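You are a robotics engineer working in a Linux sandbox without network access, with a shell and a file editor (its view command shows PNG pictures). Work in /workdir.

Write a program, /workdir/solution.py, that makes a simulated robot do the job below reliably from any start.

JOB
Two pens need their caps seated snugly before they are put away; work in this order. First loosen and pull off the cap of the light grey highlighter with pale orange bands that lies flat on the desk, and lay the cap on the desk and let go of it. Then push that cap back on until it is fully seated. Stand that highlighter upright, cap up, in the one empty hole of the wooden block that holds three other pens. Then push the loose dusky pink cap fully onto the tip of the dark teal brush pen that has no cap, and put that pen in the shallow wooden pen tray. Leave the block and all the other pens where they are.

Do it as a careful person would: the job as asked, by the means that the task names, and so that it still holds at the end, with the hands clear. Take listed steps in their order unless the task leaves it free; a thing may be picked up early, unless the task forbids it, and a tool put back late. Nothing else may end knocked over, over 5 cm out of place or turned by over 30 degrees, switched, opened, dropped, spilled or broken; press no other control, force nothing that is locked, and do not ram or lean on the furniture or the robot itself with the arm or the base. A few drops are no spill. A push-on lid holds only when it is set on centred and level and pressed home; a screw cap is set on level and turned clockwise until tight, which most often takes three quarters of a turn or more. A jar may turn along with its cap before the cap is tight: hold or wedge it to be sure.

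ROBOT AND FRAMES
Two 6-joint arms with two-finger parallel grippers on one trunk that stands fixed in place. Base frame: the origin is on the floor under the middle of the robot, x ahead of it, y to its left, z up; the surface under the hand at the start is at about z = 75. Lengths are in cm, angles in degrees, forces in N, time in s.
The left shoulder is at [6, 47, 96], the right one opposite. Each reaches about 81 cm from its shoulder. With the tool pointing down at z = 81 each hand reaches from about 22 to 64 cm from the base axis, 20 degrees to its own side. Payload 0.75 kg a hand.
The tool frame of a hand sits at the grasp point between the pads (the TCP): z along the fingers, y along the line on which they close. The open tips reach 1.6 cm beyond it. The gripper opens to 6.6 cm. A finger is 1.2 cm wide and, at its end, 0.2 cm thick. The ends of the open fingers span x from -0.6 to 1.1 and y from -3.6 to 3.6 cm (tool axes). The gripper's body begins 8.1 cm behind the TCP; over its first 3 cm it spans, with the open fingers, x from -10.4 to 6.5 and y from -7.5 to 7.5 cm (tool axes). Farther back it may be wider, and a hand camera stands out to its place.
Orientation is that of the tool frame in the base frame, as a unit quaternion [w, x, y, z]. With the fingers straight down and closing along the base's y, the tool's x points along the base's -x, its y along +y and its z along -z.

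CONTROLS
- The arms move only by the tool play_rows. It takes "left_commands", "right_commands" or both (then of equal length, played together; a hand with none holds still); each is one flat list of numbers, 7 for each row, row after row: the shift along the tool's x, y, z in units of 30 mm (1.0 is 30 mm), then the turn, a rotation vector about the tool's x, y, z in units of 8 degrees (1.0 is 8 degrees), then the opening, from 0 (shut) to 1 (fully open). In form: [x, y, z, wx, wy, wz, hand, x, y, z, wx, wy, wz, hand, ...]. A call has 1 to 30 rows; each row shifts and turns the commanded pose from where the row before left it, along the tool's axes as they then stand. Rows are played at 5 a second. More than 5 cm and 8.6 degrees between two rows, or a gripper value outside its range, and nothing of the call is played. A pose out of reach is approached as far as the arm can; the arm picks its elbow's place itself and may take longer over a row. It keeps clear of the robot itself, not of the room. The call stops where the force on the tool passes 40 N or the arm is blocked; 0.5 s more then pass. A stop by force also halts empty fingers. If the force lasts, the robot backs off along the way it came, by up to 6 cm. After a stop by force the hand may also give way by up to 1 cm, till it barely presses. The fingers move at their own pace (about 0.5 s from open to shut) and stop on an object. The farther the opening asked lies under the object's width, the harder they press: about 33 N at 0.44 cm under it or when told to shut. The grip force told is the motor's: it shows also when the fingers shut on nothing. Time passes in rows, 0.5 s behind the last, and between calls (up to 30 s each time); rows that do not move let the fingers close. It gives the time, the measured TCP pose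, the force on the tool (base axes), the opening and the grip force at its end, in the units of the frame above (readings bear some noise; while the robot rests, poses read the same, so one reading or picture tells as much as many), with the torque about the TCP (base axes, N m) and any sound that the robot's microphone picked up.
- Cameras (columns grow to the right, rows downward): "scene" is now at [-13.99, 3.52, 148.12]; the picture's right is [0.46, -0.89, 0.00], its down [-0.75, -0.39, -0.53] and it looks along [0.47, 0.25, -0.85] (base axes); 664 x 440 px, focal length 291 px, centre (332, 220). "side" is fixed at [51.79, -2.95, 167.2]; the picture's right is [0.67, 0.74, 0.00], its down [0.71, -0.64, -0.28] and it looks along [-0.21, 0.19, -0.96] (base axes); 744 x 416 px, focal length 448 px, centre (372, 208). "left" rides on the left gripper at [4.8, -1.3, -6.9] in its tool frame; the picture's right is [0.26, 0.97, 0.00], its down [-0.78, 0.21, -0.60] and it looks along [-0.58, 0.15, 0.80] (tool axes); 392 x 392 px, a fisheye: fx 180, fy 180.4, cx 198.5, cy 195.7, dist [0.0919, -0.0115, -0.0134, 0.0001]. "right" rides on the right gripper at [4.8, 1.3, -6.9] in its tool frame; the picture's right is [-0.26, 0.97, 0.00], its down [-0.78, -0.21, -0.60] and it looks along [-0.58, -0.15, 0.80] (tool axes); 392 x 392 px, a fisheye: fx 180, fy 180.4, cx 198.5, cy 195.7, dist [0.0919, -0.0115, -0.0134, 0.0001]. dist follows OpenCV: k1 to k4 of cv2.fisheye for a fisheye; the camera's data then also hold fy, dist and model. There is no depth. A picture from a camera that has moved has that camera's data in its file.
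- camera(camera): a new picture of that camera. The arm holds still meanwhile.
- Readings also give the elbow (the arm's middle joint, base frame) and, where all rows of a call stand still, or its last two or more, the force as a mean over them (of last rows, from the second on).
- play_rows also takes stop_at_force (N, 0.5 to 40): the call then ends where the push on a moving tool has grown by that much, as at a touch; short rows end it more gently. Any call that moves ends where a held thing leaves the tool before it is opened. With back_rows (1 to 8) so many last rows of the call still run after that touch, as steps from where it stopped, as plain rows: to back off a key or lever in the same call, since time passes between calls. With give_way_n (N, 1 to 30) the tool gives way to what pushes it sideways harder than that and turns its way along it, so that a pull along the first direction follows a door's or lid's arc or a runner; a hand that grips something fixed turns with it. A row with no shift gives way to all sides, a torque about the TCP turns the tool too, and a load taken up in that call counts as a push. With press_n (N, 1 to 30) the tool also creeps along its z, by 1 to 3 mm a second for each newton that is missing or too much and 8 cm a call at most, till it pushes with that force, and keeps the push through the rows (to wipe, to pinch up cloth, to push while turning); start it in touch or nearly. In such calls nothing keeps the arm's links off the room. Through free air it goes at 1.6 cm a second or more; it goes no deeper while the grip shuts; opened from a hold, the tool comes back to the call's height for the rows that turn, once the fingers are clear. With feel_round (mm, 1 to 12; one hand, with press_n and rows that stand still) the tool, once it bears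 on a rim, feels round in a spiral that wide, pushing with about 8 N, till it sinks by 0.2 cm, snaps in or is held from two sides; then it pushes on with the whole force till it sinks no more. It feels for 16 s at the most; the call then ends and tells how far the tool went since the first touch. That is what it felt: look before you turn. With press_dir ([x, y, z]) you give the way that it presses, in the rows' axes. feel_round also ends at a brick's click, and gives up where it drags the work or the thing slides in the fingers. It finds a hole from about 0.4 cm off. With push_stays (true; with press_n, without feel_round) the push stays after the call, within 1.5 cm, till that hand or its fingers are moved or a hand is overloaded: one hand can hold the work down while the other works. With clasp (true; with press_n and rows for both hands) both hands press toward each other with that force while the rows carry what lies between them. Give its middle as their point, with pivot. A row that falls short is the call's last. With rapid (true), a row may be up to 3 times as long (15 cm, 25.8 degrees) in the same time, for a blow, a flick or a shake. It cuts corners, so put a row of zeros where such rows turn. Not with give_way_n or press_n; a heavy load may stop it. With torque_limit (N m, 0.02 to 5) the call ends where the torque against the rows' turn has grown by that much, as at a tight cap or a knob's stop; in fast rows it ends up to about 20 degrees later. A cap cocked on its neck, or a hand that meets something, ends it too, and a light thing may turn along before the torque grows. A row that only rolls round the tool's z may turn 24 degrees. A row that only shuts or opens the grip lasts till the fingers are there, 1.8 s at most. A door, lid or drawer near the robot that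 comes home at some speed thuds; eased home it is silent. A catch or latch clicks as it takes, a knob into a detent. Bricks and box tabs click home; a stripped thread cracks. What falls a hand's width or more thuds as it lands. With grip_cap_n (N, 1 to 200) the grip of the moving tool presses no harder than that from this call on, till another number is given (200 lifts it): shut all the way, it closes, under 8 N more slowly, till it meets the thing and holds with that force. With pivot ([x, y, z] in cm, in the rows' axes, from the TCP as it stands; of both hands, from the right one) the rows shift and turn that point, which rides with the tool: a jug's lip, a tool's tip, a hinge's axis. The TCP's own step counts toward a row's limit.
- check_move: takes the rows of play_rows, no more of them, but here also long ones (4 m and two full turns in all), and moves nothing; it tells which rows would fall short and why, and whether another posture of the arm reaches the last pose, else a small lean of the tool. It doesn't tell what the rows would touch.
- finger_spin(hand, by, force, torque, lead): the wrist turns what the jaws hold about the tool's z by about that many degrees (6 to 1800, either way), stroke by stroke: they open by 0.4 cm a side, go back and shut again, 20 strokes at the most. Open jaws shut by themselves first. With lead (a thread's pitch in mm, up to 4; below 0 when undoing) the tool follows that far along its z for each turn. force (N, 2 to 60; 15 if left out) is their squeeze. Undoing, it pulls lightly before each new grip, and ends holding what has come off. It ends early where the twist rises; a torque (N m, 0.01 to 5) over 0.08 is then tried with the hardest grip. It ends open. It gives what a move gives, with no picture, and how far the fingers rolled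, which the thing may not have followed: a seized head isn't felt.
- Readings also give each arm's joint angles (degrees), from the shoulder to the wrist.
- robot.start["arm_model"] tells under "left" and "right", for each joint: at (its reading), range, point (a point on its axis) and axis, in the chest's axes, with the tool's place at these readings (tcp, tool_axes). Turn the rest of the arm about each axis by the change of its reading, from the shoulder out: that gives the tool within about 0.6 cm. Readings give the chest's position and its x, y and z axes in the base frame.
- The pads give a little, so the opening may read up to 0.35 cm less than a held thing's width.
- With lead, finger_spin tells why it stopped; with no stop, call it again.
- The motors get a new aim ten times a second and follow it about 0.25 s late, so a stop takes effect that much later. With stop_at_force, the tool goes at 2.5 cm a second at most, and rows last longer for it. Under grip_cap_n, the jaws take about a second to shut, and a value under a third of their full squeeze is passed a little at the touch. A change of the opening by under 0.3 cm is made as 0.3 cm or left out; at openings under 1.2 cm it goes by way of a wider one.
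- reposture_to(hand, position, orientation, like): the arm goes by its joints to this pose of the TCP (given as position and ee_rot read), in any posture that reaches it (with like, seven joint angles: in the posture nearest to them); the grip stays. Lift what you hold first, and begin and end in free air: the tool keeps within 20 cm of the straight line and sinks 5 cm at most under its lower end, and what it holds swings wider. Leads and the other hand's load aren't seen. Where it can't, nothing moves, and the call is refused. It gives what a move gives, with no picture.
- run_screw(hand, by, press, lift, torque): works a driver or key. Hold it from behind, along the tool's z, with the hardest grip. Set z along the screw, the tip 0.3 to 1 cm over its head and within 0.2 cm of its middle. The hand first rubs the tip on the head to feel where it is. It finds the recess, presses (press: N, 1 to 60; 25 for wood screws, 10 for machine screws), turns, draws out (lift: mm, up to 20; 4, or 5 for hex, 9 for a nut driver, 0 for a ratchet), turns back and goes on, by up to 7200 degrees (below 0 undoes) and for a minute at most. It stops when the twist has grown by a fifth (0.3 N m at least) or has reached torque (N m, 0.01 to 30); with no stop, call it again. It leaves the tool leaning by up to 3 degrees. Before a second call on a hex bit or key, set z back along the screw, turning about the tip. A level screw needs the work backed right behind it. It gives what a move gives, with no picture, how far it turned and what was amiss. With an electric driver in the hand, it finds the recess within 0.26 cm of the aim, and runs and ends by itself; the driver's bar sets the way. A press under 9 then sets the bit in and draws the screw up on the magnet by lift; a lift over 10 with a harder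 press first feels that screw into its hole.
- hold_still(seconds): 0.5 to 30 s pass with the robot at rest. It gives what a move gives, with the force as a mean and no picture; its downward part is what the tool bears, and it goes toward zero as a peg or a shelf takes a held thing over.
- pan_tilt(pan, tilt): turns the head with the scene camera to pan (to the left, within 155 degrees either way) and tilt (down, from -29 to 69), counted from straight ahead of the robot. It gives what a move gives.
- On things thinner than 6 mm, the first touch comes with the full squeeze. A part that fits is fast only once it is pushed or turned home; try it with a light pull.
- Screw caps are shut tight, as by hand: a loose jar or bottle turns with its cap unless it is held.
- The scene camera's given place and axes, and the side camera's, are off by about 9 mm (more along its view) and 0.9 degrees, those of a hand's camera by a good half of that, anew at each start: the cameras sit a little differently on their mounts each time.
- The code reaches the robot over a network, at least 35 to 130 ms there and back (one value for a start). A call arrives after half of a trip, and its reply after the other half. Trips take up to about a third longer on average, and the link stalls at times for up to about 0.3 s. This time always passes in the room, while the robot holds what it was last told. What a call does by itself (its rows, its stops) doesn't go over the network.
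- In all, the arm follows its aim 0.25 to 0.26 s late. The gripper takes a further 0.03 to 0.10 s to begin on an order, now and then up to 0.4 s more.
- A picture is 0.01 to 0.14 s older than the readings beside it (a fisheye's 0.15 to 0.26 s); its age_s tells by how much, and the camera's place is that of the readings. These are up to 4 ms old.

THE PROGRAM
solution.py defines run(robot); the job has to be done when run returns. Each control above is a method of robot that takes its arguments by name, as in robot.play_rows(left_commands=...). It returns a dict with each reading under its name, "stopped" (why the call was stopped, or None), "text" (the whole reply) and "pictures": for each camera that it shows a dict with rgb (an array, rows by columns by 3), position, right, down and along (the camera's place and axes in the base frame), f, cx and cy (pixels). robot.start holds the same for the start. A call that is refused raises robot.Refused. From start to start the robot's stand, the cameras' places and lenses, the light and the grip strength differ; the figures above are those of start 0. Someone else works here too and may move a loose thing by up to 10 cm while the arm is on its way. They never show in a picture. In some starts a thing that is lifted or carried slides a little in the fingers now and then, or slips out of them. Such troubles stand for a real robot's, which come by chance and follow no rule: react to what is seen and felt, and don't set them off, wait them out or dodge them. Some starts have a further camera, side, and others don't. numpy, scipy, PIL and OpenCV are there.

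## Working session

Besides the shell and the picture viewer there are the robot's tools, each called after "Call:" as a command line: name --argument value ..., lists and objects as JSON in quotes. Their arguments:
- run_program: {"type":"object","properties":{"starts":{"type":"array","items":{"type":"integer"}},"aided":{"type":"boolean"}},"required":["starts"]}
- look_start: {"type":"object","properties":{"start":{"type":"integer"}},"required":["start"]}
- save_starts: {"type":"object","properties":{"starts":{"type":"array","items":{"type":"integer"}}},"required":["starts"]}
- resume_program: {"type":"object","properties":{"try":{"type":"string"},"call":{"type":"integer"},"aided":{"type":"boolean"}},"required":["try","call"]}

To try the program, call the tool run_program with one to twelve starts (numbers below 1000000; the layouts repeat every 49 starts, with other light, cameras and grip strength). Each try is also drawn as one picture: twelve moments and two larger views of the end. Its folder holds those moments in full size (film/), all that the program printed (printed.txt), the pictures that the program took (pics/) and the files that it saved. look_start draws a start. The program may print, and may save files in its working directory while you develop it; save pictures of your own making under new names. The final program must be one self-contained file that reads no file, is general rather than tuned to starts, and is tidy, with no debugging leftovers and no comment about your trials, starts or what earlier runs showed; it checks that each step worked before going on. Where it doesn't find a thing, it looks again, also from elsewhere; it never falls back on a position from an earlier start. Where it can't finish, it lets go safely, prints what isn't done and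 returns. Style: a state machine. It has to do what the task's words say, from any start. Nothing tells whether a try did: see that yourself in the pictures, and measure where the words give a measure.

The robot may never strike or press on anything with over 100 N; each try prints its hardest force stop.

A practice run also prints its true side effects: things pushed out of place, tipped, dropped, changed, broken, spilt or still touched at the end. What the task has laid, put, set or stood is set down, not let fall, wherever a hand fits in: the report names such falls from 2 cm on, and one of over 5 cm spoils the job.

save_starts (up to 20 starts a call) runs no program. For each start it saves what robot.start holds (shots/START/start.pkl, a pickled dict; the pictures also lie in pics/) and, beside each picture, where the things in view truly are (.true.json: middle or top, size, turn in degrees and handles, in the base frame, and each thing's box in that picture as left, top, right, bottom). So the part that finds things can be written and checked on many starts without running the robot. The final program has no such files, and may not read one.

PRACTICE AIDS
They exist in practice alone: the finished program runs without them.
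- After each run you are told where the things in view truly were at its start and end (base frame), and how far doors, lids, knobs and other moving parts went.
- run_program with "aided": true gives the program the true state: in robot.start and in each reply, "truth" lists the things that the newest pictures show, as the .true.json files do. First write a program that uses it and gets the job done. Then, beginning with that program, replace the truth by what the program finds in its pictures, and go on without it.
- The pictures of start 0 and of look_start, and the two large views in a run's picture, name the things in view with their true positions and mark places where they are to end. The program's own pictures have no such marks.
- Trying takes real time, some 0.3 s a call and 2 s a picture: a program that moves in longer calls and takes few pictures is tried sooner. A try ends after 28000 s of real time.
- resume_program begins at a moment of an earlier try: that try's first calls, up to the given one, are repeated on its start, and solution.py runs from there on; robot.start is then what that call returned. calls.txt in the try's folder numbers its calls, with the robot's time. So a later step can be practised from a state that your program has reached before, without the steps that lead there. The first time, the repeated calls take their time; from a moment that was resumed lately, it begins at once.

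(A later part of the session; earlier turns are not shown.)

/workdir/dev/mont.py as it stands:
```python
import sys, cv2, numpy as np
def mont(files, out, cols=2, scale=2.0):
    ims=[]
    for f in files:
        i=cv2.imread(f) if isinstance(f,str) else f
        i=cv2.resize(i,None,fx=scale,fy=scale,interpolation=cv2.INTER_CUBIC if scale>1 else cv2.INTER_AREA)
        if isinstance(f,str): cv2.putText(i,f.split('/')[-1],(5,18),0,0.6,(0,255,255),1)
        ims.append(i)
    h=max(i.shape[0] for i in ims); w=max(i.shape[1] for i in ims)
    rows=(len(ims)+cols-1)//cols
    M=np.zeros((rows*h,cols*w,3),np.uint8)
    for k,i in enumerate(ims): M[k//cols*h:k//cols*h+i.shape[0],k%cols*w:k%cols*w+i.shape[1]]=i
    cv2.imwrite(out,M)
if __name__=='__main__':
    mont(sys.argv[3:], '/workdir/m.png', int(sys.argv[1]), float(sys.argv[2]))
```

```bash
cd /workdir/runs; grep -E "^  tray" 032_start255/log.txt; sed -n '/^== put_in_tray/,/^== inspect/p' 032_start255/log.txt | cut -c1-200; cd 032_start255; python ../../dev/mont.py 2 0.8 $(ls look_*_l.jpg | tail -6 | head -4)
```

```text
  tray (array([ 2.25, 12.  ]), '[33.28 14.35 76.6 ] hd -179.7 el 0.0', 0.6)
  tray (array([ 2.25, 12.  ]), '[33.28 14.35 76.6 ] hd -179.7 el 0.0', 0.6)
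  tray (array([ 2.25, 12.  ]), '[33.28 14.35 76.6 ] hd -179.7 el 0.0', 0.6)
== put_in_tray call 297 t 580.3 cpu 37
   travel 298 r to [ 29.65 -42.    98.85] err [0.08 0.44 0.11] margin 48 [ 12. -20. 122.   1.  78.  12.]
  lane [ 4.35  5.54 -0.46] hd -20.0 el 0.0 [0.87 1.01]
  TROUBLE 298 the left arm cannot reach that far
   travel 301 l to [31.37  7.97 81.03] err [0.03 0.15 0.11] margin 29 [53. 41. 74.  8. 77. 31.]
   SEE 302 put_in_tray l tray seen 0.3 0.45
   SEE 302 put_in_tray l brush_pen held 0.25 0.56
   look 302 [0.24, 0.54]
      l w 0.88 bias [ 0.24  0.29 -0.88] [-1.03 -0.64 -0.81] hold at -2.38 y -0.05 deep 0.28 lean 15.0 yaw 0.6 true [33.7, 6.5, 80.5] y-107.0 t87
   move 304 l err [ 0.05 -0.02  0.09] 0.4deg at [31.19  7.93 79.5 ]
   SEE 305 put_in_tray l tray seen 0.3 0.35
   SEE 305 put_in_tray l brush_pen held 0.25 0.59
   look 305 [0.16, 0.54]
      l w 0.88 bias [ 0.09  0.22 -1.14] [-0.51 -0.18 -0.57] hold at -2.37 y -0.06 deep 0.25 lean 14.5 yaw 0.5 true [33.5, 6.0, 78.0] y-107.0 t87
   move 306 l err [0.14 0.03 0.01] 0.3deg at [31.18  8.06 78.2 ]
   SEE 307 put_in_tray l tray seen 0.3 0.31
   SEE 307 put_in_tray l brush_pen held 0.25 0.55
   look 307 [0.18, 0.5]
      l w 0.88 bias [ 0.01  0.11 -1.09] [-0.08 -0.55 -0.33] hold at -2.36 y -0.07 deep 0.29 lean 14.8 yaw -0.5 true [33.3, 6.3, 76.7] y-108.0 t93
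   move 309 l err [0.03 0.05 0.16] 0.1deg at [31.06  8.13 78.09]
   move 310 l err [ 0.08 -0.11  0.65] 0.4deg at [31.11  7.97 77.94]
   move 313 l err [0.   0.05 0.16] 0.2deg at [31.13  7.98 79.59]
   move 315 l err [0.03 0.04 0.05] 0.3deg at [31.2   7.96 82.61]
   SEE 316 put_in_tray l tray seen 0.3 0.48
   look 316 [0.31]
      l w 5.47 bias [ 0.08  0.15 -0.18] [ 1.49 -0.17 -0.72]
   SEE 316 put_in_tray l brush_pen seen 0.45 0.78
  inside True [0.58 0.84] true [33.2, 6.3, 76.6] y-109.0 t93
== clear call 316 t 628.3 cpu 39
   travel 317 l to [29.65 42.   98.85] err [-0.07 -0.23 -0.66] margin 48 [ 12. -19. 123.   1.  78.  11.]
== survey call 317 t 634.6 cpu 39
  tray (array([ 2.25, 12.  ]), '[33.28 14.35 76.6 ] hd -179.7 el 0.0', 0.6)
  find brush pen True [33.51  4.8  75.64] hd 162.9 el -0.0 0.73 true [33.2, 6.3, 76.6] y-109.0 t93
== review call 319 t 635.7 cpu 41
== inspect call 319 t 635.7 cpu 41
```

View /workdir/m.png

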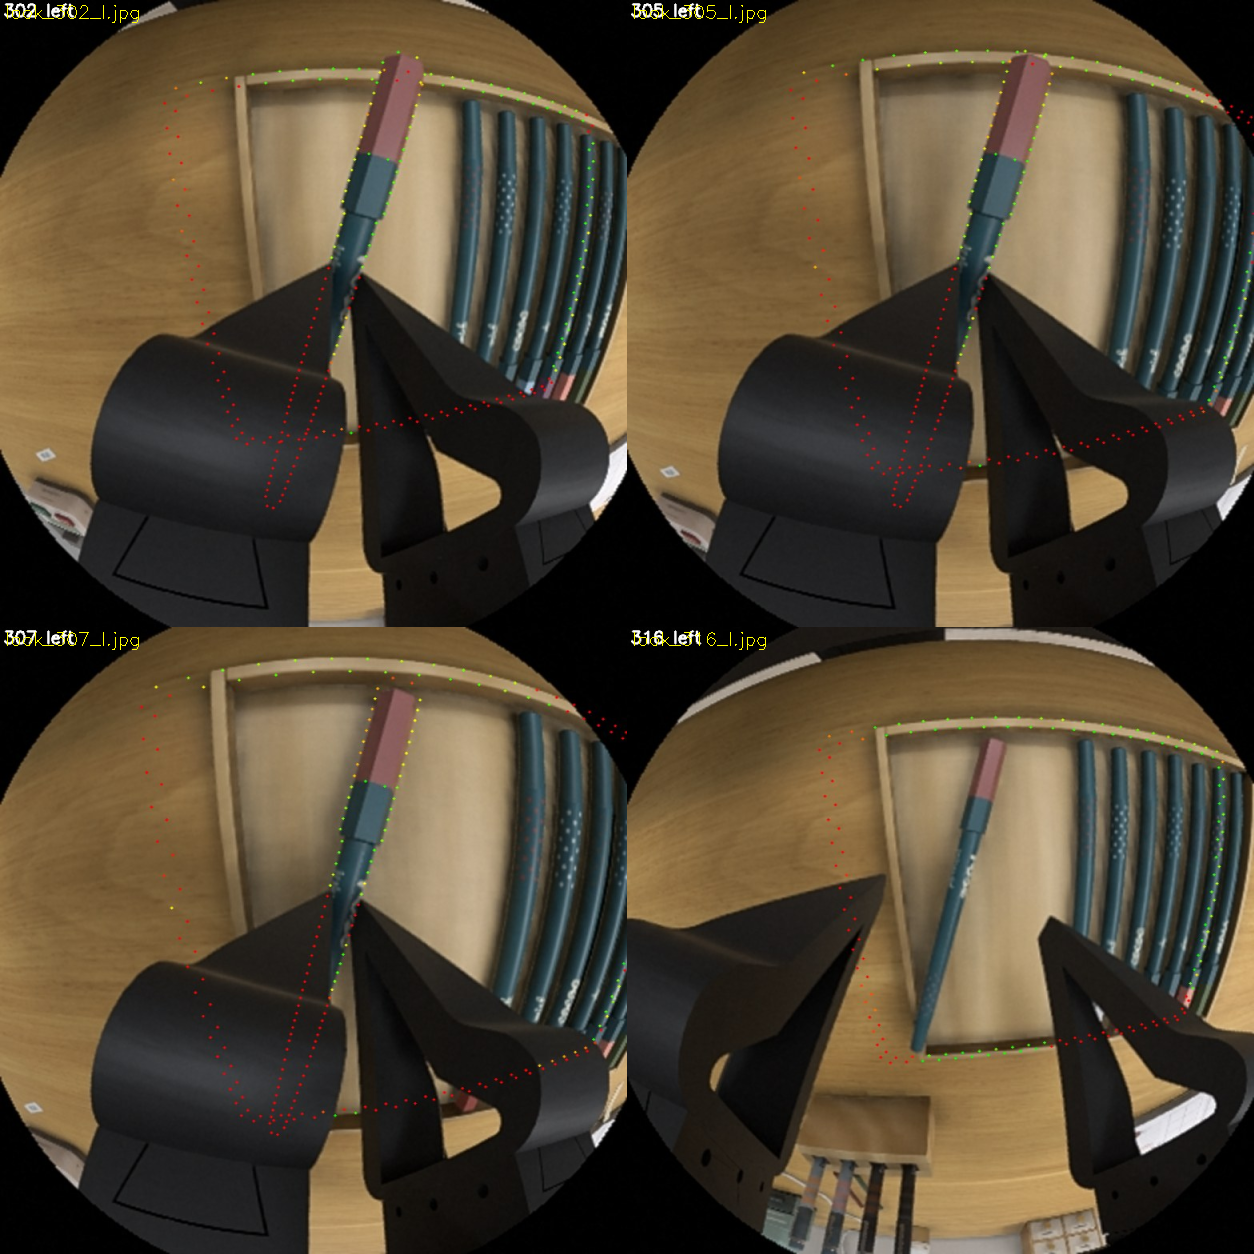

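```bash
cd /workdir/runs; sed -n '/^== uncap/,/^== lay_cap/p' 032_start39/log.txt | grep -v SEE | cut -c1-260 | head -60
```

```text
== uncap call 6 t 11.8 cpu 8
   travel 9 r to [55.12 -9.38 83.43] err [-0.05  0.01  0.68] margin 25 [  42.   42.   72.  -18.   40. -125.]
   look 10 [0.9]
      r w 5.5 bias [ 0.29 -0.08  0.01] [ 1.22  0.28 -1.82]
  recognised highlighter True [55.03 -7.91 75.55] hd -3.7 el 0.0 true [54.2, -8.0, 75.6] y-90.0 t90
  pinch highlighter right 16.0 hold at -3.50 y 0.00 deep -0.00 lean 28.0 yaw 0.0 roll 10
   move 13 r err [-0.03  0.13  0.16] 0.2deg at [54.66 -8.37 79.16]
   look 14 [0.85]
      r w 4.5 bias [ 0.15 -0.52 -0.08] [ 1.73  0.67 -1.72]
   move 16 r err [-0.06  0.11  0.06] 0.1deg at [54.67 -8.08 76.89]
   look 17 [0.82]
      r w 2.8 bias [ 0.03 -0.65 -0.06] [ 1.84  0.79 -1.79]
   move 19 r err [-0.01  0.01 -0.06] 0.1deg at [54.74 -8.16 76.48]
   move 20 r err [0.08 0.14 0.49] 0.2deg at [54.84 -7.83 75.94]
   move 23 r err [0.05 0.01 0.04] 0.1deg at [54.86 -8.21 80.36]
   look 24 [0.77]
      r w 0.94 bias [ 0.03 -0.65 -0.06] [ 1.84  0.79 -1.79] hold at -3.47 y -0.01 deep 0.21 lean 28.4 yaw 0.1 true [54.3, -8.2, 80.1] y-90.0 t90
  meeting [ 36. -14.  84.] hd 90.0 el 0.0 ups [ 0.5  -0.    0.87] [-0.87  0.    0.5 ]
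   travel 28 r to [ 36.11 -17.47  84.18] err [-0.12 -0.11 -0.1 ] margin 40 [ 26.  30.  99.  41.  71. 102.]
   travel 31 l to [ 29.94 -11.9   87.5 ] err [0.28 0.18 0.19] margin 23 [  81.   43.   82.  -88.   43. -141.]
   look 33 [0.74, 0.76]
      r w 0.96 bias [-0.94 -1.03  0.74] [ 1.83 -3.17 -2.46] hold at -3.52 y 0.01 deep 0.22 lean 32.0 yaw -0.0 true [35.3, -18.0, 83.1] y5.0 t93
      l w 4.99 bias [-1.03 -1.    0.64] [1.46 0.09 2.04]
  !! SHORT 35 left hand : row 8 (row 8: the arm would meet the robot's body; short by 0.5 cm and 1.0 degrees)
  TROUBLE 37 a move ended early: it led out of reach
== recover call 37 t 101.2 cpu 11
   move 39 l err [ 0.57  0.27 -0.46] 0.6deg at [ 27.86 -10.08  86.3 ]
   travel 41 l to [29.65 42.   98.85] err [ 0.04 -0.   -0.57] margin 48 [ 12. -19. 123.  -0.  78.  12.]
  place [ 38.   -14.8   75.55] hd 90.0 el 0.0
   travel 42 r to [ 37.99 -18.32  79.27] err [-0.33 -0.28 -1.04] margin 20 [ 28.  26. 117.  55.  35.  73.]
   move 43 r err [-0.39 -0.29 -0.89] 1.3deg at [ 37.6  -18.61  76.56]
   move 44 r err [-0.16 -0.15 -0.37] 0.6deg at [ 37.82 -18.47  76.63]
   move 45 r err [-0.12 -0.05 -0.17] 0.4deg at [ 37.87 -18.38  76.38]
   move 46 r err [0.01 0.05 0.24] 0.5deg at [ 38.   -18.27  76.34]
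   move 47 r err [0.13 0.17 0.61] 0.7deg at [ 38.12 -18.16  76.26]
   move 50 r err [-0.4  -0.31 -0.9 ] 1.5deg at [ 37.67 -18.45  77.8 ]
   move 52 r err [-0.38 -0.27 -0.9 ] 1.3deg at [ 37.31 -18.6   79.95]
   look 53 [0.88]
      r w 5.46 bias [-0.15  0.11  0.21] [-0.2  -2.92 -0.06]
  recognised highlighter True [ 37.97 -17.82  75.54] hd 89.7 el 0.1 true [37.4, -18.0, 75.6] y6.0 t90
   travel 54 r to [ 29.65 -42.    98.85] err [ 0.07  0.11 -0.48] margin 48 [ 12. -19. 122.   0.  78.  12.]
== clear call 54 t 148.6 cpu 12
== survey call 54 t 148.6 cpu 12
  tray (array([ 2.25, 12.  ]), '[33.17 20.9  76.6 ] hd -180.0 el -0.0', 0.6)
  find highlighter True [ 37.98 -17.96  75.55] hd 96.3 el 0.0 0.72 true [37.4, -18.0, 75.6] y6.0 t90
== uncap call 56 t 149.7 cpu 14
   travel 57 r to [ 38.01 -18.26  83.55] err [-0.2  -0.27 -0.44] margin 30 [ 33.  20. 109.  26.  45.  99.]
   look 58 [0.89]
      r w 5.46 bias [-0.14  0.11  0.11] [ 0.74 -3.59 -2.13]
  recognised highlighter True [ 37.54 -17.86  75.55] hd 91.9 el 0.1 true [37.4, -18.0, 75.6] y6.0 t90
  pinch highlighter right 16.9 hold at -3.50 y 0.00 deep -0.00 lean 20.0 yaw 0.0 roll 0
   move 61 r err [-0.07 -0.01 -0.27] 0.4deg at [ 37.48 -18.17  78.78]
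   look 62 [0.88]
      r w 4.46 bias [-0.11 -0.11  0.2 ] [ 1.01 -3.48 -2.18]
   move 65 r err [-0.06 -0.04 -0.16] 0.2deg at [ 37.52 -18.21  76.68]
   look 66 [0.87]
      r w 2.75 bias [-0.16 -0.21  0.18] [ 1.16 -2.95 -2.41]
   move 68 r err [-0.    0.04 -0.07] 0.3deg at [ 37.59 -18.13  76.48]
   move 69 r err [-0.02  0.07  0.32] 0.2deg at [ 37.57 -18.09  75.76]
   move 72 r err [-0.15 -0.14 -0.12] 0.4deg at [ 37.2  -18.26  80.12]
```

```bash
cd /workdir/runs; sed -n '255,300p' 031_start255/calls.txt | cut -c1-100 | tr '\n' ';'; ls 031_start255/pics/*.png | sed 's/.*\///;s/.png//' | awk -F_ '$1>244' | tr '\n' ' '; echo;  ls 031_start1480/pics/*.png | sed 's/.*\///;s/.png//' | awk -F_ '$1>60 && $1<400' | tr '\n' ' '
```

```text
255 537.2 s play_rows;256 537.3 s camera;257 537.3 s camera;258 539.8 s play_rows;259 541.7 s play_rows;260 543.5 s play_rows;261 543.5 s camera;262 543.6 s camera;263 545.8 s play_rows;264 547.6 s play_rows;265 547.6 s camera;266 547.7 s camera;267 550.8 s play_rows;268 552.6 s play_rows;269 554.4 s play_rows;270 554.4 s camera;271 554.4 s camera;272 557.5 s play_rows;273 559.3 s play_rows;274 559.3 s camera;275 559.4 s camera;276 562.3 s play_rows;277 564.1 s play_rows;278 564.1 s camera;279 564.2 s camera;280 566.0 s play_rows;281 566.7 s reposture_to;282 567.5 s reposture_to;283 568.5 s hold_still;284 570.1 s play_rows;285 572.9 s play_rows;286 579.5 s play_rows;287 586.1 s play_rows;288 586.8 s play_rows;289 590.5 s play_rows;290 592.8 s play_rows;291 594.8 s play_rows;292 596.7 s play_rows;293 598.7 s play_rows;294 600.6 s play_rows;295 602.6 s play_rows;296 604.6 s play_rows;297 606.5 s play_rows;298 607.5 s play_rows;299 609.9 s play_rows;300 612.6 s play_rows;248_left 252_left 256_left 263_left 268_right 272_right 276_right 284_right 293_left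 294_right 298_left 299_right 303_left 304_right 308_left 309_right 313_left 314_right 317_left 318_right 321_left 322_right 348_right 351_scene 353_right 356_scene 360_left 364_left 367_left 375_left 384_left 385_right 389_left 390_right 394_left 395_right 397_left 398_right 422_left 428_scene 431_left 437_scene 440_left 446_scene 449_left 
072_right 073_left 099_left 101_left 105_left 108_left 137_right 141_scene 143_right 148_right 152_right 159_right 163_left 168_left 172_left 179_left 188_right 189_left 191_right 192_left 196_right 197_left 201_right 202_left 205_right 206_left 208_right 209_left 216_right 217_left 238_right 242_right 245_right 248_right 255_right 259_left 262_left 263_right 267_left 268_right 270_left 271_right 273_left 274_right 276_left 277_right 281_left 288_scene 292_left 295_left 299_left 307_left 311_right 314_right 317_right 325_right 334_left 335_right 339_left 340_right 344_left 345_right 350_left 351_right 353_left 354_right 383_right 386_scene 389_right 392_scene 397_left 
```

```bash
cd /workdir/dev; wc -l p_*.py; cat build.sh; cat p_put.py
```

```text
  295 p_arm.py
  171 p_cap.py
  224 p_find.py
  195 p_geom.py
  217 p_job.py
  174 p_put.py
  191 p_see.py
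  132 p_shape.py
  287 p_work.py
 1886 total
#!/bin/bash
cd /workdir/dev
P="p_geom.py p_arm.py p_see.py p_shape.py p_find.py p_work.py p_cap.py p_put.py p_job.py"
if [ "$1" = final ]; then cat $P > ../solution.py; else (cat $P; echo "DEV_TRIES = ${1:-1}"; cat dbg.py $2) > ../solution.py; fi
python -m py_compile ../solution.py && wc -l ../solution.py


# ---------------------------------------------------------------- putting the pens away

STANDING_GRASP = Grasp((-2.0,), -1, (28, 22))
HOLDER_FAR, HOLDER_NEAR = (1.8, 1.8, 1.2, 3, 3, 5), (0.5, 0.5, 0.5, 2, 2, 2)
HOLDER_SLACK = (0.5, 0.5, 0.02, 0.2, 0.2, 3)


class Standing:
    """One hand stands the highlighter in the block's empty hole while the other one's camera watches from the side."""

    def __init__(self, hands, arm):
        self.hands, self.rig, self.desk = hands, hands.rig, hands.desk
        self.pen, self.arm, self.watcher = hands.desk.marker, arm, hands.rig.other(arm)
        self.behind = None  # the direction from which the hand comes

    def pen_at(self, above):
        """The pen upright, with its foot so far over the hole's mouth."""
        return Pose(self.desk.mouth() + (above - self.pen.shape.back) * UP, turning(EX, UP))

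    def hand_at(self, above, behind):
        return upright(self.pen_at(above), behind) * self.pen.hold.inverse()

    def misfit(self):
        """The pen against the hole: cm that its foot is over the mouth, cm aside at the mouth, degrees of tilt."""
        pen, mouth = self.arm.hand * self.pen.hold, self.desk.mouth()
        foot = pen.point(self.pen.shape.back * EX)
        nearest = pen.point(max(self.pen.shape.back, pen.local(mouth)[0]) * EX)
        return foot[2] - mouth[2], norm((nearest - mouth)[:2]), angle_between(pen.R[:, 0], UP)

    def plan(self):
        def ease(behind):
            return min(self.hands.ease(self.arm, self.hand_at(above, behind), 3.6) for above in (4, 0, -HOLE_DEPTH))

        free_end = self.desk.block.pose.R[:, 0] * np.sign(self.desk.hole)
        worth, self.behind = best_of((ease(way) + 4 * way @ free_end, way) for way in map(heading, range(0, 360, 10)))
        if worth < 0:
            raise Trouble("the hole is out of reach")

    def watch(self):
        """Takes the other hand's camera to where it sees the hole across the first one's line of sight."""
        arm, best = self.watcher, (-np.inf, None)
        self.plan()
        others = np.vstack([self.arm.balls(self.arm.chain.posture(self.hand_at(above, self.behind)))
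                            for above in (4, -HOLE_DEPTH)])
        for turn, spin in product((-110, -95, -80, -65, 65, 80, 95, 110), range(-60, 61, 20)):
            way = rotation(UP * rad(turn)) @ -self.behind * np.cos(rad(38)) - UP * np.sin(rad(38))
            right = unit(np.cross(way, UP))
            axes = np.column_stack([right, np.cross(way, right), way]) @ rotation(UP * rad(spin)) @ rotation(EX * -0.4)
            goal = Pose(self.desk.mouth() + 3 * UP - 20 * way, axes) * arm.mount.inverse()
            ease = self.hands.ease(arm, goal, 6.6)
            if ease > 0:
                balls = arm.balls(arm.chain.posture(goal), 6.6)
                room = min(ball_gap(balls, others), self.rig.room(balls), 5)
                cost = 0.2 * abs(abs(turn) - 90) + 0.08 * abs(spin) + self.hands.whim()
                best = best_of([best, (ease + 6 * room - cost, goal)])
        if best[1] is None:
            raise Trouble("the hole cannot be watched")
        self.rig.grip(arm, 6.6)
        self.rig.travel(arm, best[1])
        self.observe([arm], HOLDER_FAR)

    def observe(self, arms, slack):
        """Looks at the block, and with the holding hand also at the pen."""
        look, block = Look(self.rig, *arms), self.desk.block
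        body = Body(block.pose, HOLDER_SLACK)
        look.see_holder(self.watcher, block, body, slack)
        if self.arm in arms:
            depth = -self.misfit()[0]
            showing = self.pen.above_hole(depth)
            look.see_holder(self.arm, block, body, slack, 0.15 if depth > 0 else 0.3)
            look.see(self.watcher, showing, look.loads[self.arm], NEAR, 0.25, self.pen.name)
            look.see(self.arm, showing, look.loads[self.arm], (0.2, 0.08, 0.2, 0, 1, 1))
        look.keep()
        block.pose = body.pose
        self.rig.boxes = self.desk.boxes()
        return look

    def insert(self):
        """Lowers the pen into the hole by sight, going on only while it is in line."""
        rig, arm, both = self.rig, self.arm, [self.watcher, self.arm]
        self.plan()
        rig.travel(arm, self.hand_at(3.5, self.behind).shifted(2.5 * self.behind))
        self.observe(both, HOLDER_FAR)
        wanted = clear = 0.9
        for _ in range(18):
            rig.move({arm: self.hand_at(wanted, self.behind)}, 0.1, 2 if wanted > 0 else 1, wanted > 0)
            self.observe(both, HOLDER_NEAR)
            above, aside, tilt = self.misfit()
            if above < 0.65 - HOLE_DEPTH and aside < 0.5:
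                return
            if aside > 0.5 or (wanted < 0 and above > -0.3):
                wanted = clear
            elif wanted < 0 or (aside < 0.12 and tilt < 2.5):
                wanted = max(min(wanted, above) - 2.05, 0.2 - HOLE_DEPTH)
        raise Trouble(f"the {self.pen.name} does not go into the hole")

    def lift_out(self):
        """Lifts the pen clear of the block, if it is in or at the hole."""
        above, aside, _ = self.misfit()
        if above < 2 and aside < 2.5:
            self.rig.move({self.arm: self.arm.hand.shifted((2.5 - above) * UP)}, free=False)

    def let_go(self):
        """Opens the hand, draws it back, and checks that the pen stands."""
        arm = self.arm
        self.rig.play({arm: [arm.rest(arm.q)]})
        arm.load, self.pen.last_place = None, self.desk.mouth()
        self.rig.grip(arm, 3.6)
        self.rig.move({arm: arm.hand.shifted(6 * self.behind + 2 * UP)}, free=False)
        if not self.stands():
            raise Trouble(f"the {self.pen.name} does not stand in the hole")

    def stands(self):
        """Whether the watching camera shows the pen in the hole, all the way down and with its cap on."""
        view, home = self.observe([self.watcher], HOLDER_NEAR).views[self.watcher], self.pen_at(-HOLE_DEPTH)
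        score, pose = view.climb(self.pen.above_hole(HOLE_DEPTH), home, (0.3, 0.2, 0.2, 0, 2, 2))
        return score > 0.4 and norm(pose.p - home.p) < 1.0


class Laying:
    """One hand lays the brush pen on the free part of the tray's floor, by sight of the rim."""

    def __init__(self, hands, arm):
        self.hands, self.rig, self.desk = hands, hands.rig, hands.desk
        self.pen, self.arm, self.tray = hands.desk.brush, arm, hands.desk.tray.pose

    def leeway(self, pose):
        """How far the pen, at a pose in the tray's frame, is from the walls at its ends and from what is beside it."""
        points = self.pen.balls(pose)[:, :2]
        beside = min(points[:, 1].min() - self.desk.lane[0], self.desk.lane[1] - points[:, 1].max())
        return TRAY_HALF[0] - np.abs(points[:, 0]).max() - 0.5 * abs(pose.R[1, 0]), beside - self.pen.shape.radius

    def plan(self):
        """A pose for the pen in the tray's frame. Lying a little aslant, it has more room at its ends."""
        middle, best = (0, self.desk.lane.mean(), TRAY_FLOOR - TRAY_RIM + self.pen.shape.radius), (-np.inf, None)
        for slant, turn in product(range(-22, 23, 2), (0, 180)):
            pose = slid(level(middle, slant + turn), -self.pen.shape.centre[0])
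            ends, beside = self.leeway(pose)
            ease = self.hands.ease(self.arm, self.tray * pose * self.pen.hold.inverse())
            if beside > 0.5 and ease > 1:
                best = best_of([best, (min(ends, beside - 0.2) + 0.01 * ease, pose)])
        if best[1] is None:
            raise Trouble("the tray has no free place in reach")
        return best[1]

    def observe(self, slack):
        look, body = Look(self.rig, self.arm), Body(self.tray, HOLDER_SLACK)
        look.see_holder(self.arm, self.desk.tray, body, slack)
        if self.arm.load:
            look.see_load(self.arm)
        look.keep()
        self.tray = body.pose
        return look

    def lay(self):
        rig, arm, pen, place = self.rig, self.arm, self.pen, self.plan()
        rig.travel(arm, (self.tray * place).shifted(4.7 * UP) * pen.hold.inverse())
        for above, slack in ((3.0, HOLDER_FAR), (1.8, HOLDER_NEAR), (1.5, HOLDER_NEAR)):
            self.observe(slack)
            rig.move({arm: (self.tray * place).shifted(above * UP) * pen.hold.inverse()}, 0.15, 2)
        self.hands.set_down(arm, self.tray * place)
        if not self.lies_inside():
            raise Trouble(f"the {pen.name} lies on the tray's rim")

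    def lies_inside(self):
        """From above the tray: whether the capped pen lies within its walls."""
        pen = self.pen
        look, body = self.observe(HOLDER_NEAR), Body(pen.pose, (1, 1, 0.3, 0, 3, 5))
        look.see(self.arm, pen.shape, body, (1, 1, 0.3, 0, 2, 4), 0.45, pen.name)
        pen.pose = body.pose
        pen.last_place = pen.middle
        return inside(pen.balls(pen.pose)[:, :3], self.tray, TRAY_HALF + 0.2).all()
```

```bash
cd /workdir/dev; cat p_job.py
```

```text
# ---------------------------------------------------------------- the job

class Job:
    """The state machine. Each state does one step, checks it and names the next state.

    prepare, survey, uncap, lay_cap, recap, stand, clear,
    survey, cap_brush, put_in_tray, clear,
    survey, review, inspect, clear.
    After any trouble: recover, clear, survey, and on with the first step that is not done.
    """

    STEPS = {"uncap": "pull the cap off the highlighter", "lay_cap": "lay that cap on the desk",
             "recap": "push that cap back on", "stand": "stand the highlighter in the block",
             "cap_brush": "push the pink cap onto the brush pen", "put_in_tray": "put the brush pen in the tray",
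             "review": "see that the brush pen lies in the tray", "inspect": "see that the highlighter still stands"}
    TRIES = 6

    def __init__(self, robot):
        self.robot, self.desk = robot, Desk()
        self.rig = Rig(robot, self.desk.boxes())
        self.hands = Hands(self.rig, self.desk)
        self.left, self.right = self.rig.arms
        self.todo, self.failures = list(self.STEPS), Counter()
        self.troubles = (Trouble, robot.Refused, np.linalg.LinAlgError)

    def run(self):
        state = "prepare"
        while state:
            self.hands.failures = self.failures[len(self.todo)]
            try:
                state = getattr(self, state)()
            except self.troubles as trouble:
                print(f"{state}: {trouble}")
                self.failures[len(self.todo)] += 1
                state = "recover" if self.failures[len(self.todo)] < self.TRIES else "give_up"

    def done(self, step):
        self.todo.remove(step)
        return self.todo[0] if self.todo else "clear"

    def pen(self):
        """The pen that the next step is about."""
        return self.desk.marker if "stand" in self.todo else self.desk.brush

    def views(self):
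        """Views of the desk: from the head, turned this way and that, then from the hands."""
        for pan, tilt in ((5, 52), (-15, 60), (25, 60)):
            self.rig.read(self.robot.pan_tilt(pan=pan, tilt=tilt))
            picture = self.robot.camera(camera="scene")["pictures"]["scene"]
            yield View(picture, Body(camera_pose(picture)))
        for arm, y in ((self.right, -12), (self.left, 24), (self.right, 0)):
            self.rig.grip(arm, 6.6)
            self.rig.travel(arm, Pose((36, y, 101), grasp_frame(EX, -UP, 30)))
            yield Look(self.rig, arm).views[arm]
            self.rig.park(arm)

    def prepare(self):
        """Takes the hands out of the head's sight and finds how their cameras sit."""
        start = self.robot.start
        for arm in self.rig.arms:
            self.rig.grip(arm, 6.6)
            self.rig.park(arm)
            calibrate(arm, [(start["pictures"][arm.side], start[arm.side + "_gripper_width"]),
                            (self.robot.camera(camera=arm.side)["pictures"][arm.side], arm.width)])
        return "survey"

    def survey(self):
        """Finds the block, the tray and the loose things that the next step needs."""
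        desk, pen = self.desk, self.pen()
        for thing in desk.things():
            thing.pose = None
        desk.tray.known = False
        wanted = [pen] if pen.capped or pen.in_doubt else [pen, pen.cap]
        for count, view in enumerate(self.views()):
            if count == 0:
                desk.bare = TopView(view, 0).bare()
            if not desk.find_holders(view):
                continue
            self.rig.boxes = desk.boxes(filled=pen is desk.brush)
            if all([thing.pose or desk.find(thing, view) for thing in wanted]):
                return "examine" if pen.in_doubt else self.todo[0]
        missing = [holder for holder in (desk.block, desk.tray) if not holder.known]
        missing += [thing for thing in wanted if thing.pose is None]
        raise Trouble(f"the {missing[0].name} is not to be seen")

    def examine(self):
        """Looks from close by whether a pen that left the fingers has its cap on."""
        pen = self.pen()
        self.hands.hover(pen, self.hands.any_pick(pen))
        capping = {"stand": "recap", "put_in_tray": "cap_brush"}.get(self.todo[0])
        if capping and not pen.capped:
            self.todo.insert(0, capping)
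        return "clear"

    def uncap(self):
        marker = self.desk.marker
        self.hands.take(self.right, marker)
        if marker.capped:
            capping = Capping(self.hands, marker, self.right)
            capping.clasp()
            capping.pull_off()
        return self.done("uncap")

    def lay_cap(self):
        cap = self.desk.marker.cap
        self.hands.take(self.left, cap)
        self.hands.lay(self.left, (self.left, cap.grasp))
        return self.done("lay_cap")

    def seat_cap(self, pen, arm):
        """Ends with the capped pen in an arm's hand. A cap that may be only loosely on is first taken off."""
        capping, other = Capping(self.hands, pen, arm), self.rig.other(arm)
        if not pen.capped:
            self.hands.bring_in_reach(other, pen.cap, pen.cap.grasp)
        self.hands.take(arm, pen)
        if pen.capped:
            capping.clasp()
            capping.pull_off()
        else:
            self.hands.take(other, pen.cap)
            capping.meet()
        capping.thread()
        capping.press()

    def recap(self):
        self.seat_cap(self.desk.marker, self.right)
        return self.done("recap")

    def stand(self):
        arm, standing = self.right, Standing(self.hands, self.right)
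        if arm.load:
            self.rig.park(self.left)
            self.hands.lay(arm, (arm, STANDING_GRASP))
        self.hands.take(arm, self.desk.marker, STANDING_GRASP)
        standing.watch()
        standing.insert()
        standing.let_go()
        self.done("stand")
        return "clear"

    def cap_brush(self):
        self.seat_cap(self.desk.brush, self.left)
        return self.done("cap_brush")

    def put_in_tray(self):
        self.rig.park(self.right)
        self.hands.take(self.left, self.desk.brush)
        Laying(self.hands, self.left).lay()
        self.done("put_in_tray")
        return "clear"

    def review(self):
        """Checks that the survey has shown the brush pen in the tray."""
        if not inside(self.desk.brush.middle, self.desk.tray.pose, TRAY_HALF):
            self.todo.insert(0, "put_in_tray")
            raise Trouble("the brush pen does not lie in the tray")
        return self.done("review")

    def inspect(self):
        """Looks from close by whether the highlighter stands in the block."""
        standing = Standing(self.hands, self.right)
        standing.watch()
        if not standing.stands():
            self.desk.marker.last_place = None
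            if "stand" not in self.todo:
                self.todo.insert(0, "stand")
            raise Trouble("the highlighter does not stand in the block")
        self.done(self.todo[0])
        return "clear"

    def clear(self):
        """Takes the empty hands away from the things and out of the head's sight."""
        self.rig.boxes = self.desk.boxes(filled=True)
        for arm in self.rig.arms:
            self.rig.park(arm)
        if not self.todo:
            return None
        at_hole = self.todo[0] == "inspect" or self.todo[0] == "stand" and self.desk.marker_at_hole()
        return "inspect" if at_hole else "survey"

    def recover(self):
        """Parts what the hands hold from whatever it is in, and lays it on the desk."""
        rig, hands = self.rig, self.hands
        rig.read(self.robot.hold_still(seconds=0.5))
        rig.boxes = self.desk.boxes(filled=True)
        for arm in rig.arms:
            if arm.load and arm.width < 0.4:
                hands.lose(arm)
        for arm in rig.arms:
            if not arm.load:
                rig.withdraw(arm)
            elif isinstance(arm.load, Pen) and Capping(hands, arm.load, arm).joined():
                Capping(hands, arm.load, arm).draw_apart()
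            elif arm.load is self.desk.marker:
                Standing(hands, arm).lift_out()
        for arm in sorted(rig.arms, key=lambda arm: bool(arm.load)):
            if arm.load:
                hands.lay(arm)
            rig.park(arm)
        return "clear"

    def give_up(self):
        """Lets go of what is still held, on the desk, and tells what is left."""
        with suppress(*self.troubles):
            self.recover()
        for arm in self.rig.arms:
            with suppress(*self.troubles):
                if arm.load:
                    self.hands.lay_here(arm)
                self.rig.park(arm)
        print("Not done:", "; ".join(self.STEPS[step] for step in self.todo) or "take the hands away")


def run(robot):
    Job(robot).run()
```

```bash
cd /workdir/dev; cat p_cap.py
```

```text
# ---------------------------------------------------------------- pulling a cap off and pushing it on

Stance = namedtuple("Stance", "worth roll pose balls")


class Capping:
    """One hand holds a pen and the other its cap, face to face over the desk."""

    def __init__(self, hands, pen, pen_arm):
        self.hands, self.rig, self.pen, self.cap = hands, hands.rig, pen, pen.cap
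        self.pen_arm, self.cap_arm = pen_arm, hands.rig.other(pen_arm)

    def poses(self):
        return self.pen_arm.hand * self.pen.hold, self.cap_arm.hand * self.cap.hold

    def misfit(self):
        """The cap's mouth against the pen's shoulder: cm along the pen, cm aside, degrees of tilt."""
        pen, cap = self.poses()
        mouth = pen.local(cap.p)
        return mouth[0], norm(mouth[1:]), angle_between(pen.R[:, 0], cap.R[:, 0])

    def joined(self):
        """Whether the cap in the one hand may be over the tip in the other."""
        if self.cap_arm.load is not self.cap:
            return False
        gap, aside, _ = self.misfit()
        return -2 < gap < self.pen.tip_length + 1 and aside < 2

    def stances(self, arm, frame, clearance):
        """The ways in which an arm can hold its part on an axis, rated by its ease and the bare desk behind."""
        hold = self.pen.hold if arm is self.pen_arm else self.cap.hold
        for roll in range(-60, 61, 15):
            pose = rolled(frame, roll)
            hand = pose * hold.inverse()
            q = arm.chain.posture(hand)
            margin = arm.chain.margin(q)
            if margin < 3:
                continue
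            balls, eye = arm.balls(q, 2.0, loaded=False), (hand * arm.mount).p
            rays = frame.point(np.outer((-2, 1, 4, 7), EX)) - eye
            backdrop = np.minimum(clearance(eye + rays * (DESK - eye[2]) / rays[:, 2:]), 3).mean()
            if height(balls) > 3.5 and self.rig.room(balls) > 1.8:
                yield Stance(1.6 * min(margin, 22) + 0.3 * margin + 6 * backdrop, roll, pose, balls)

    def plan(self):
        """Poses of pen and cap, joined, that both arms reach well and that their cameras see from two sides."""
        clearance, best = self.hands.desk.clearance(), (-np.inf, None, None)
        for x, y, turn in product((33, 36, 39), range(-20, 5, 6), range(-20, 21, 10)):
            frame = level((x, y, DESK + 9), 90 * self.cap_arm.outward[1] + turn)
            for pen, cap in product(*(self.stances(arm, frame, clearance) for arm in (self.pen_arm, self.cap_arm))):
                askew = abs(abs(pen.roll - cap.roll) - 90)
                worth = pen.worth + cap.worth + min(clearance(frame.p[None])[0], 8) - 0.15 * askew + self.hands.whim()
                if askew < 20 and worth > best[0] and ball_gap(pen.balls, cap.balls) > 1.2:
                    best = (worth, pen.pose, cap.pose)
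        if best[1] is None:
            raise Trouble("there is no room for both hands to work")
        return best[1:]

    def clasp(self):
        """The empty hand takes hold of the cap that is on the pen."""
        rig, arm, pen, cap = self.rig, self.cap_arm, self.pen, self.cap
        cap.hold = hold_for(cap.grasp.places[0], cap.grasp.facing, 28)
        pen_pose, cap_pose = self.plan()
        rig.travel(self.pen_arm, pen_pose * pen.hold.inverse())
        rig.grip(arm, 5.0)
        rig.travel(arm, cap_pose.shifted(7 * cap_pose.R[:, 2]) * cap.hold.inverse())
        for above, width, slack in ((3, 4.5, FAR), (1.2, 3.0, NEAR), (-0.15, 3.0, NEAR), (-0.15, 2.2, NEAR)):
            look = Look(rig, self.pen_arm, arm)
            look.see_load(self.pen_arm)
            look.see(arm, pen.shape, look.loads[self.pen_arm], slack, 0.35, pen.name)
            look.keep()
            seat = upright(self.poses()[0], cap_pose.R[:, 2])
            rig.grip(arm, width)
            rig.move({arm: seat.shifted(above * seat.R[:, 2]) * cap.hold.inverse()}, 0.12, 2)
        rig.grip(arm, 0)
        if not 0.6 < arm.width < 1.7:
            raise Trouble(f"the fingers missed the {cap.name}")
        cap.hold = cap.first_hold = centred(arm.hand.inverse() * self.poses()[0])
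        arm.load, pen.capped, pen.in_doubt = cap, False, True

    def observe(self, slack=NEAR, close=True):
        """Both cameras look at both things. Gives the misfit, and whether both cameras saw it."""
        pen_arm, cap_arm = self.pen_arm, self.cap_arm
        look, (pen, cap) = Look(self.rig, pen_arm, cap_arm), self.pen.with_cap_at(self.misfit()[0])
        look.see_load(pen_arm, pen)
        look.see_load(cap_arm, cap)
        look.see(cap_arm, pen, look.loads[pen_arm], slack, 0.25, self.pen.name)
        from_both_sides = close and look.see(pen_arm, cap, look.loads[cap_arm], slack, 0.3)
        look.keep()
        return *self.misfit(), from_both_sides

    def align(self, gap, free=True):
        """Brings pen and cap into line, the mouth so far from the shoulder. The arm that is more at ease moves."""
        pen, cap = self.poses()
        arm = max(self.rig.arms, key=lambda arm: arm.chain.margin(arm.q))
        own, other = (cap, slid(pen, gap)) if arm is self.cap_arm else (slid(pen, gap), cap)
        goal = arm.hand.turned(turning(own.R[:, 0], other.R[:, 0]), own.p).shifted(other.p - own.p)
        self.rig.move({arm: goal}, 0.1, 3, free)

    def draw_apart(self, stays=None):
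        """Draws the cap straight off the tip, starting from poses of the hands."""
        goals = dict(stays or {arm: arm.hand for arm in self.rig.arms})
        goals[self.cap_arm] = goals[self.cap_arm].shifted(self.poses()[0].R[:, 0] * (self.pen.tip_length + 2.5))
        self.rig.move(goals, free=False)

    def pull_off(self):
        rig, axis = self.rig, self.poses()[0].R[:, 0]
        stays = {arm: arm.hand for arm in rig.arms}
        parted = rig.squeeze({self.pen_arm: -axis, self.cap_arm: axis}, np.arange(2, 21.0),
                             lambda: "pop" in rig.sounds or self.misfit()[0] > 1.2)
        if not parted:
            self.let_go()
            raise Trouble(f"the {self.cap.name} does not come off")
        self.draw_apart(stays)
        if self.observe(close=False)[0] < self.pen.tip_length:
            raise Trouble(f"the {self.cap.name} is not clear of the pen")
        self.pen.in_doubt = False

    def meet(self):
        """Brings pen and cap face to face, the cap a little drawn back, so that its camera sees more of the pen."""
        pen_pose, cap_pose = self.plan()
        goals = {self.pen_arm: pen_pose * self.pen.hold.inverse(), self.cap_arm: cap_pose * self.cap.hold.inverse()}
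        mover = max(goals, key=lambda arm: arm.chain.margin(arm.chain.posture(goals[arm])))
        apart = cap_pose.R @ [self.pen.tip_length + 2, 0, 3]
        goals[mover] = goals[mover].shifted(apart if mover is self.cap_arm else -apart)
        for arm in (self.rig.other(mover), mover):
            self.rig.travel(arm, goals[arm])
        self.observe(FAR, False)

    def thread(self):
        """Slides the cap over the tip by sight: on while they are in line, back where the rim catches."""
        wanted = clear = self.pen.tip_length + 0.7
        over_nib = self.pen.tip[-1][0] + 0.4
        self.pen.in_doubt = True
        for _ in range(30):
            self.align(wanted, free=wanted >= over_nib)
            gap, aside, tilt, from_both_sides = self.observe()
            if gap < (0.7 if wanted > 0.1 else 1.05) and aside < 0.25:
                return
            if aside > 0.4:
                wanted = clear
            elif aside > 0.2 or gap > wanted + 0.45:
                wanted = min(gap + 0.5, clear)
            elif tilt < 2.5 and (wanted < over_nib or aside < 0.12 and from_both_sides):
                wanted = over_nib if wanted > over_nib + 0.3 else max(min(wanted, gap) - 1.2, 0.1)
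        raise Trouble(f"the {self.cap.name} does not go over the tip")

    def press(self):
        """Pushes the cap home till it snaps, and leaves it on the pen."""
        rig = self.rig
        for _ in range(3):
            axis = self.poses()[0].R[:, 0]
            snapped = rig.squeeze({self.pen_arm: axis, self.cap_arm: -axis}, np.arange(4, 27.0, 2),
                                  lambda: "snap" in rig.sounds)
            rig.play({arm: [arm.rest(arm.q)] * 2 for arm in rig.arms})
            if self.observe()[0] < 0.4 and snapped:
                self.let_go()
                self.pen.in_doubt = False
                return
            self.align(0.3, free=False)
        raise Trouble(f"the {self.cap.name} does not snap on")

    def let_go(self):
        """The cap stays on the pen, and its hand withdraws."""
        arm, away = self.cap_arm, self.poses()[1].R @ [0.4, 0, 1]
        arm.load, self.pen.capped = None, True
        self.rig.play({arm: [arm.rest(arm.q)] * 2 for arm in self.rig.arms})
        self.rig.grip(arm, 3.5)
        self.rig.move({arm: arm.hand.shifted(6 * away)}, free=False)
```

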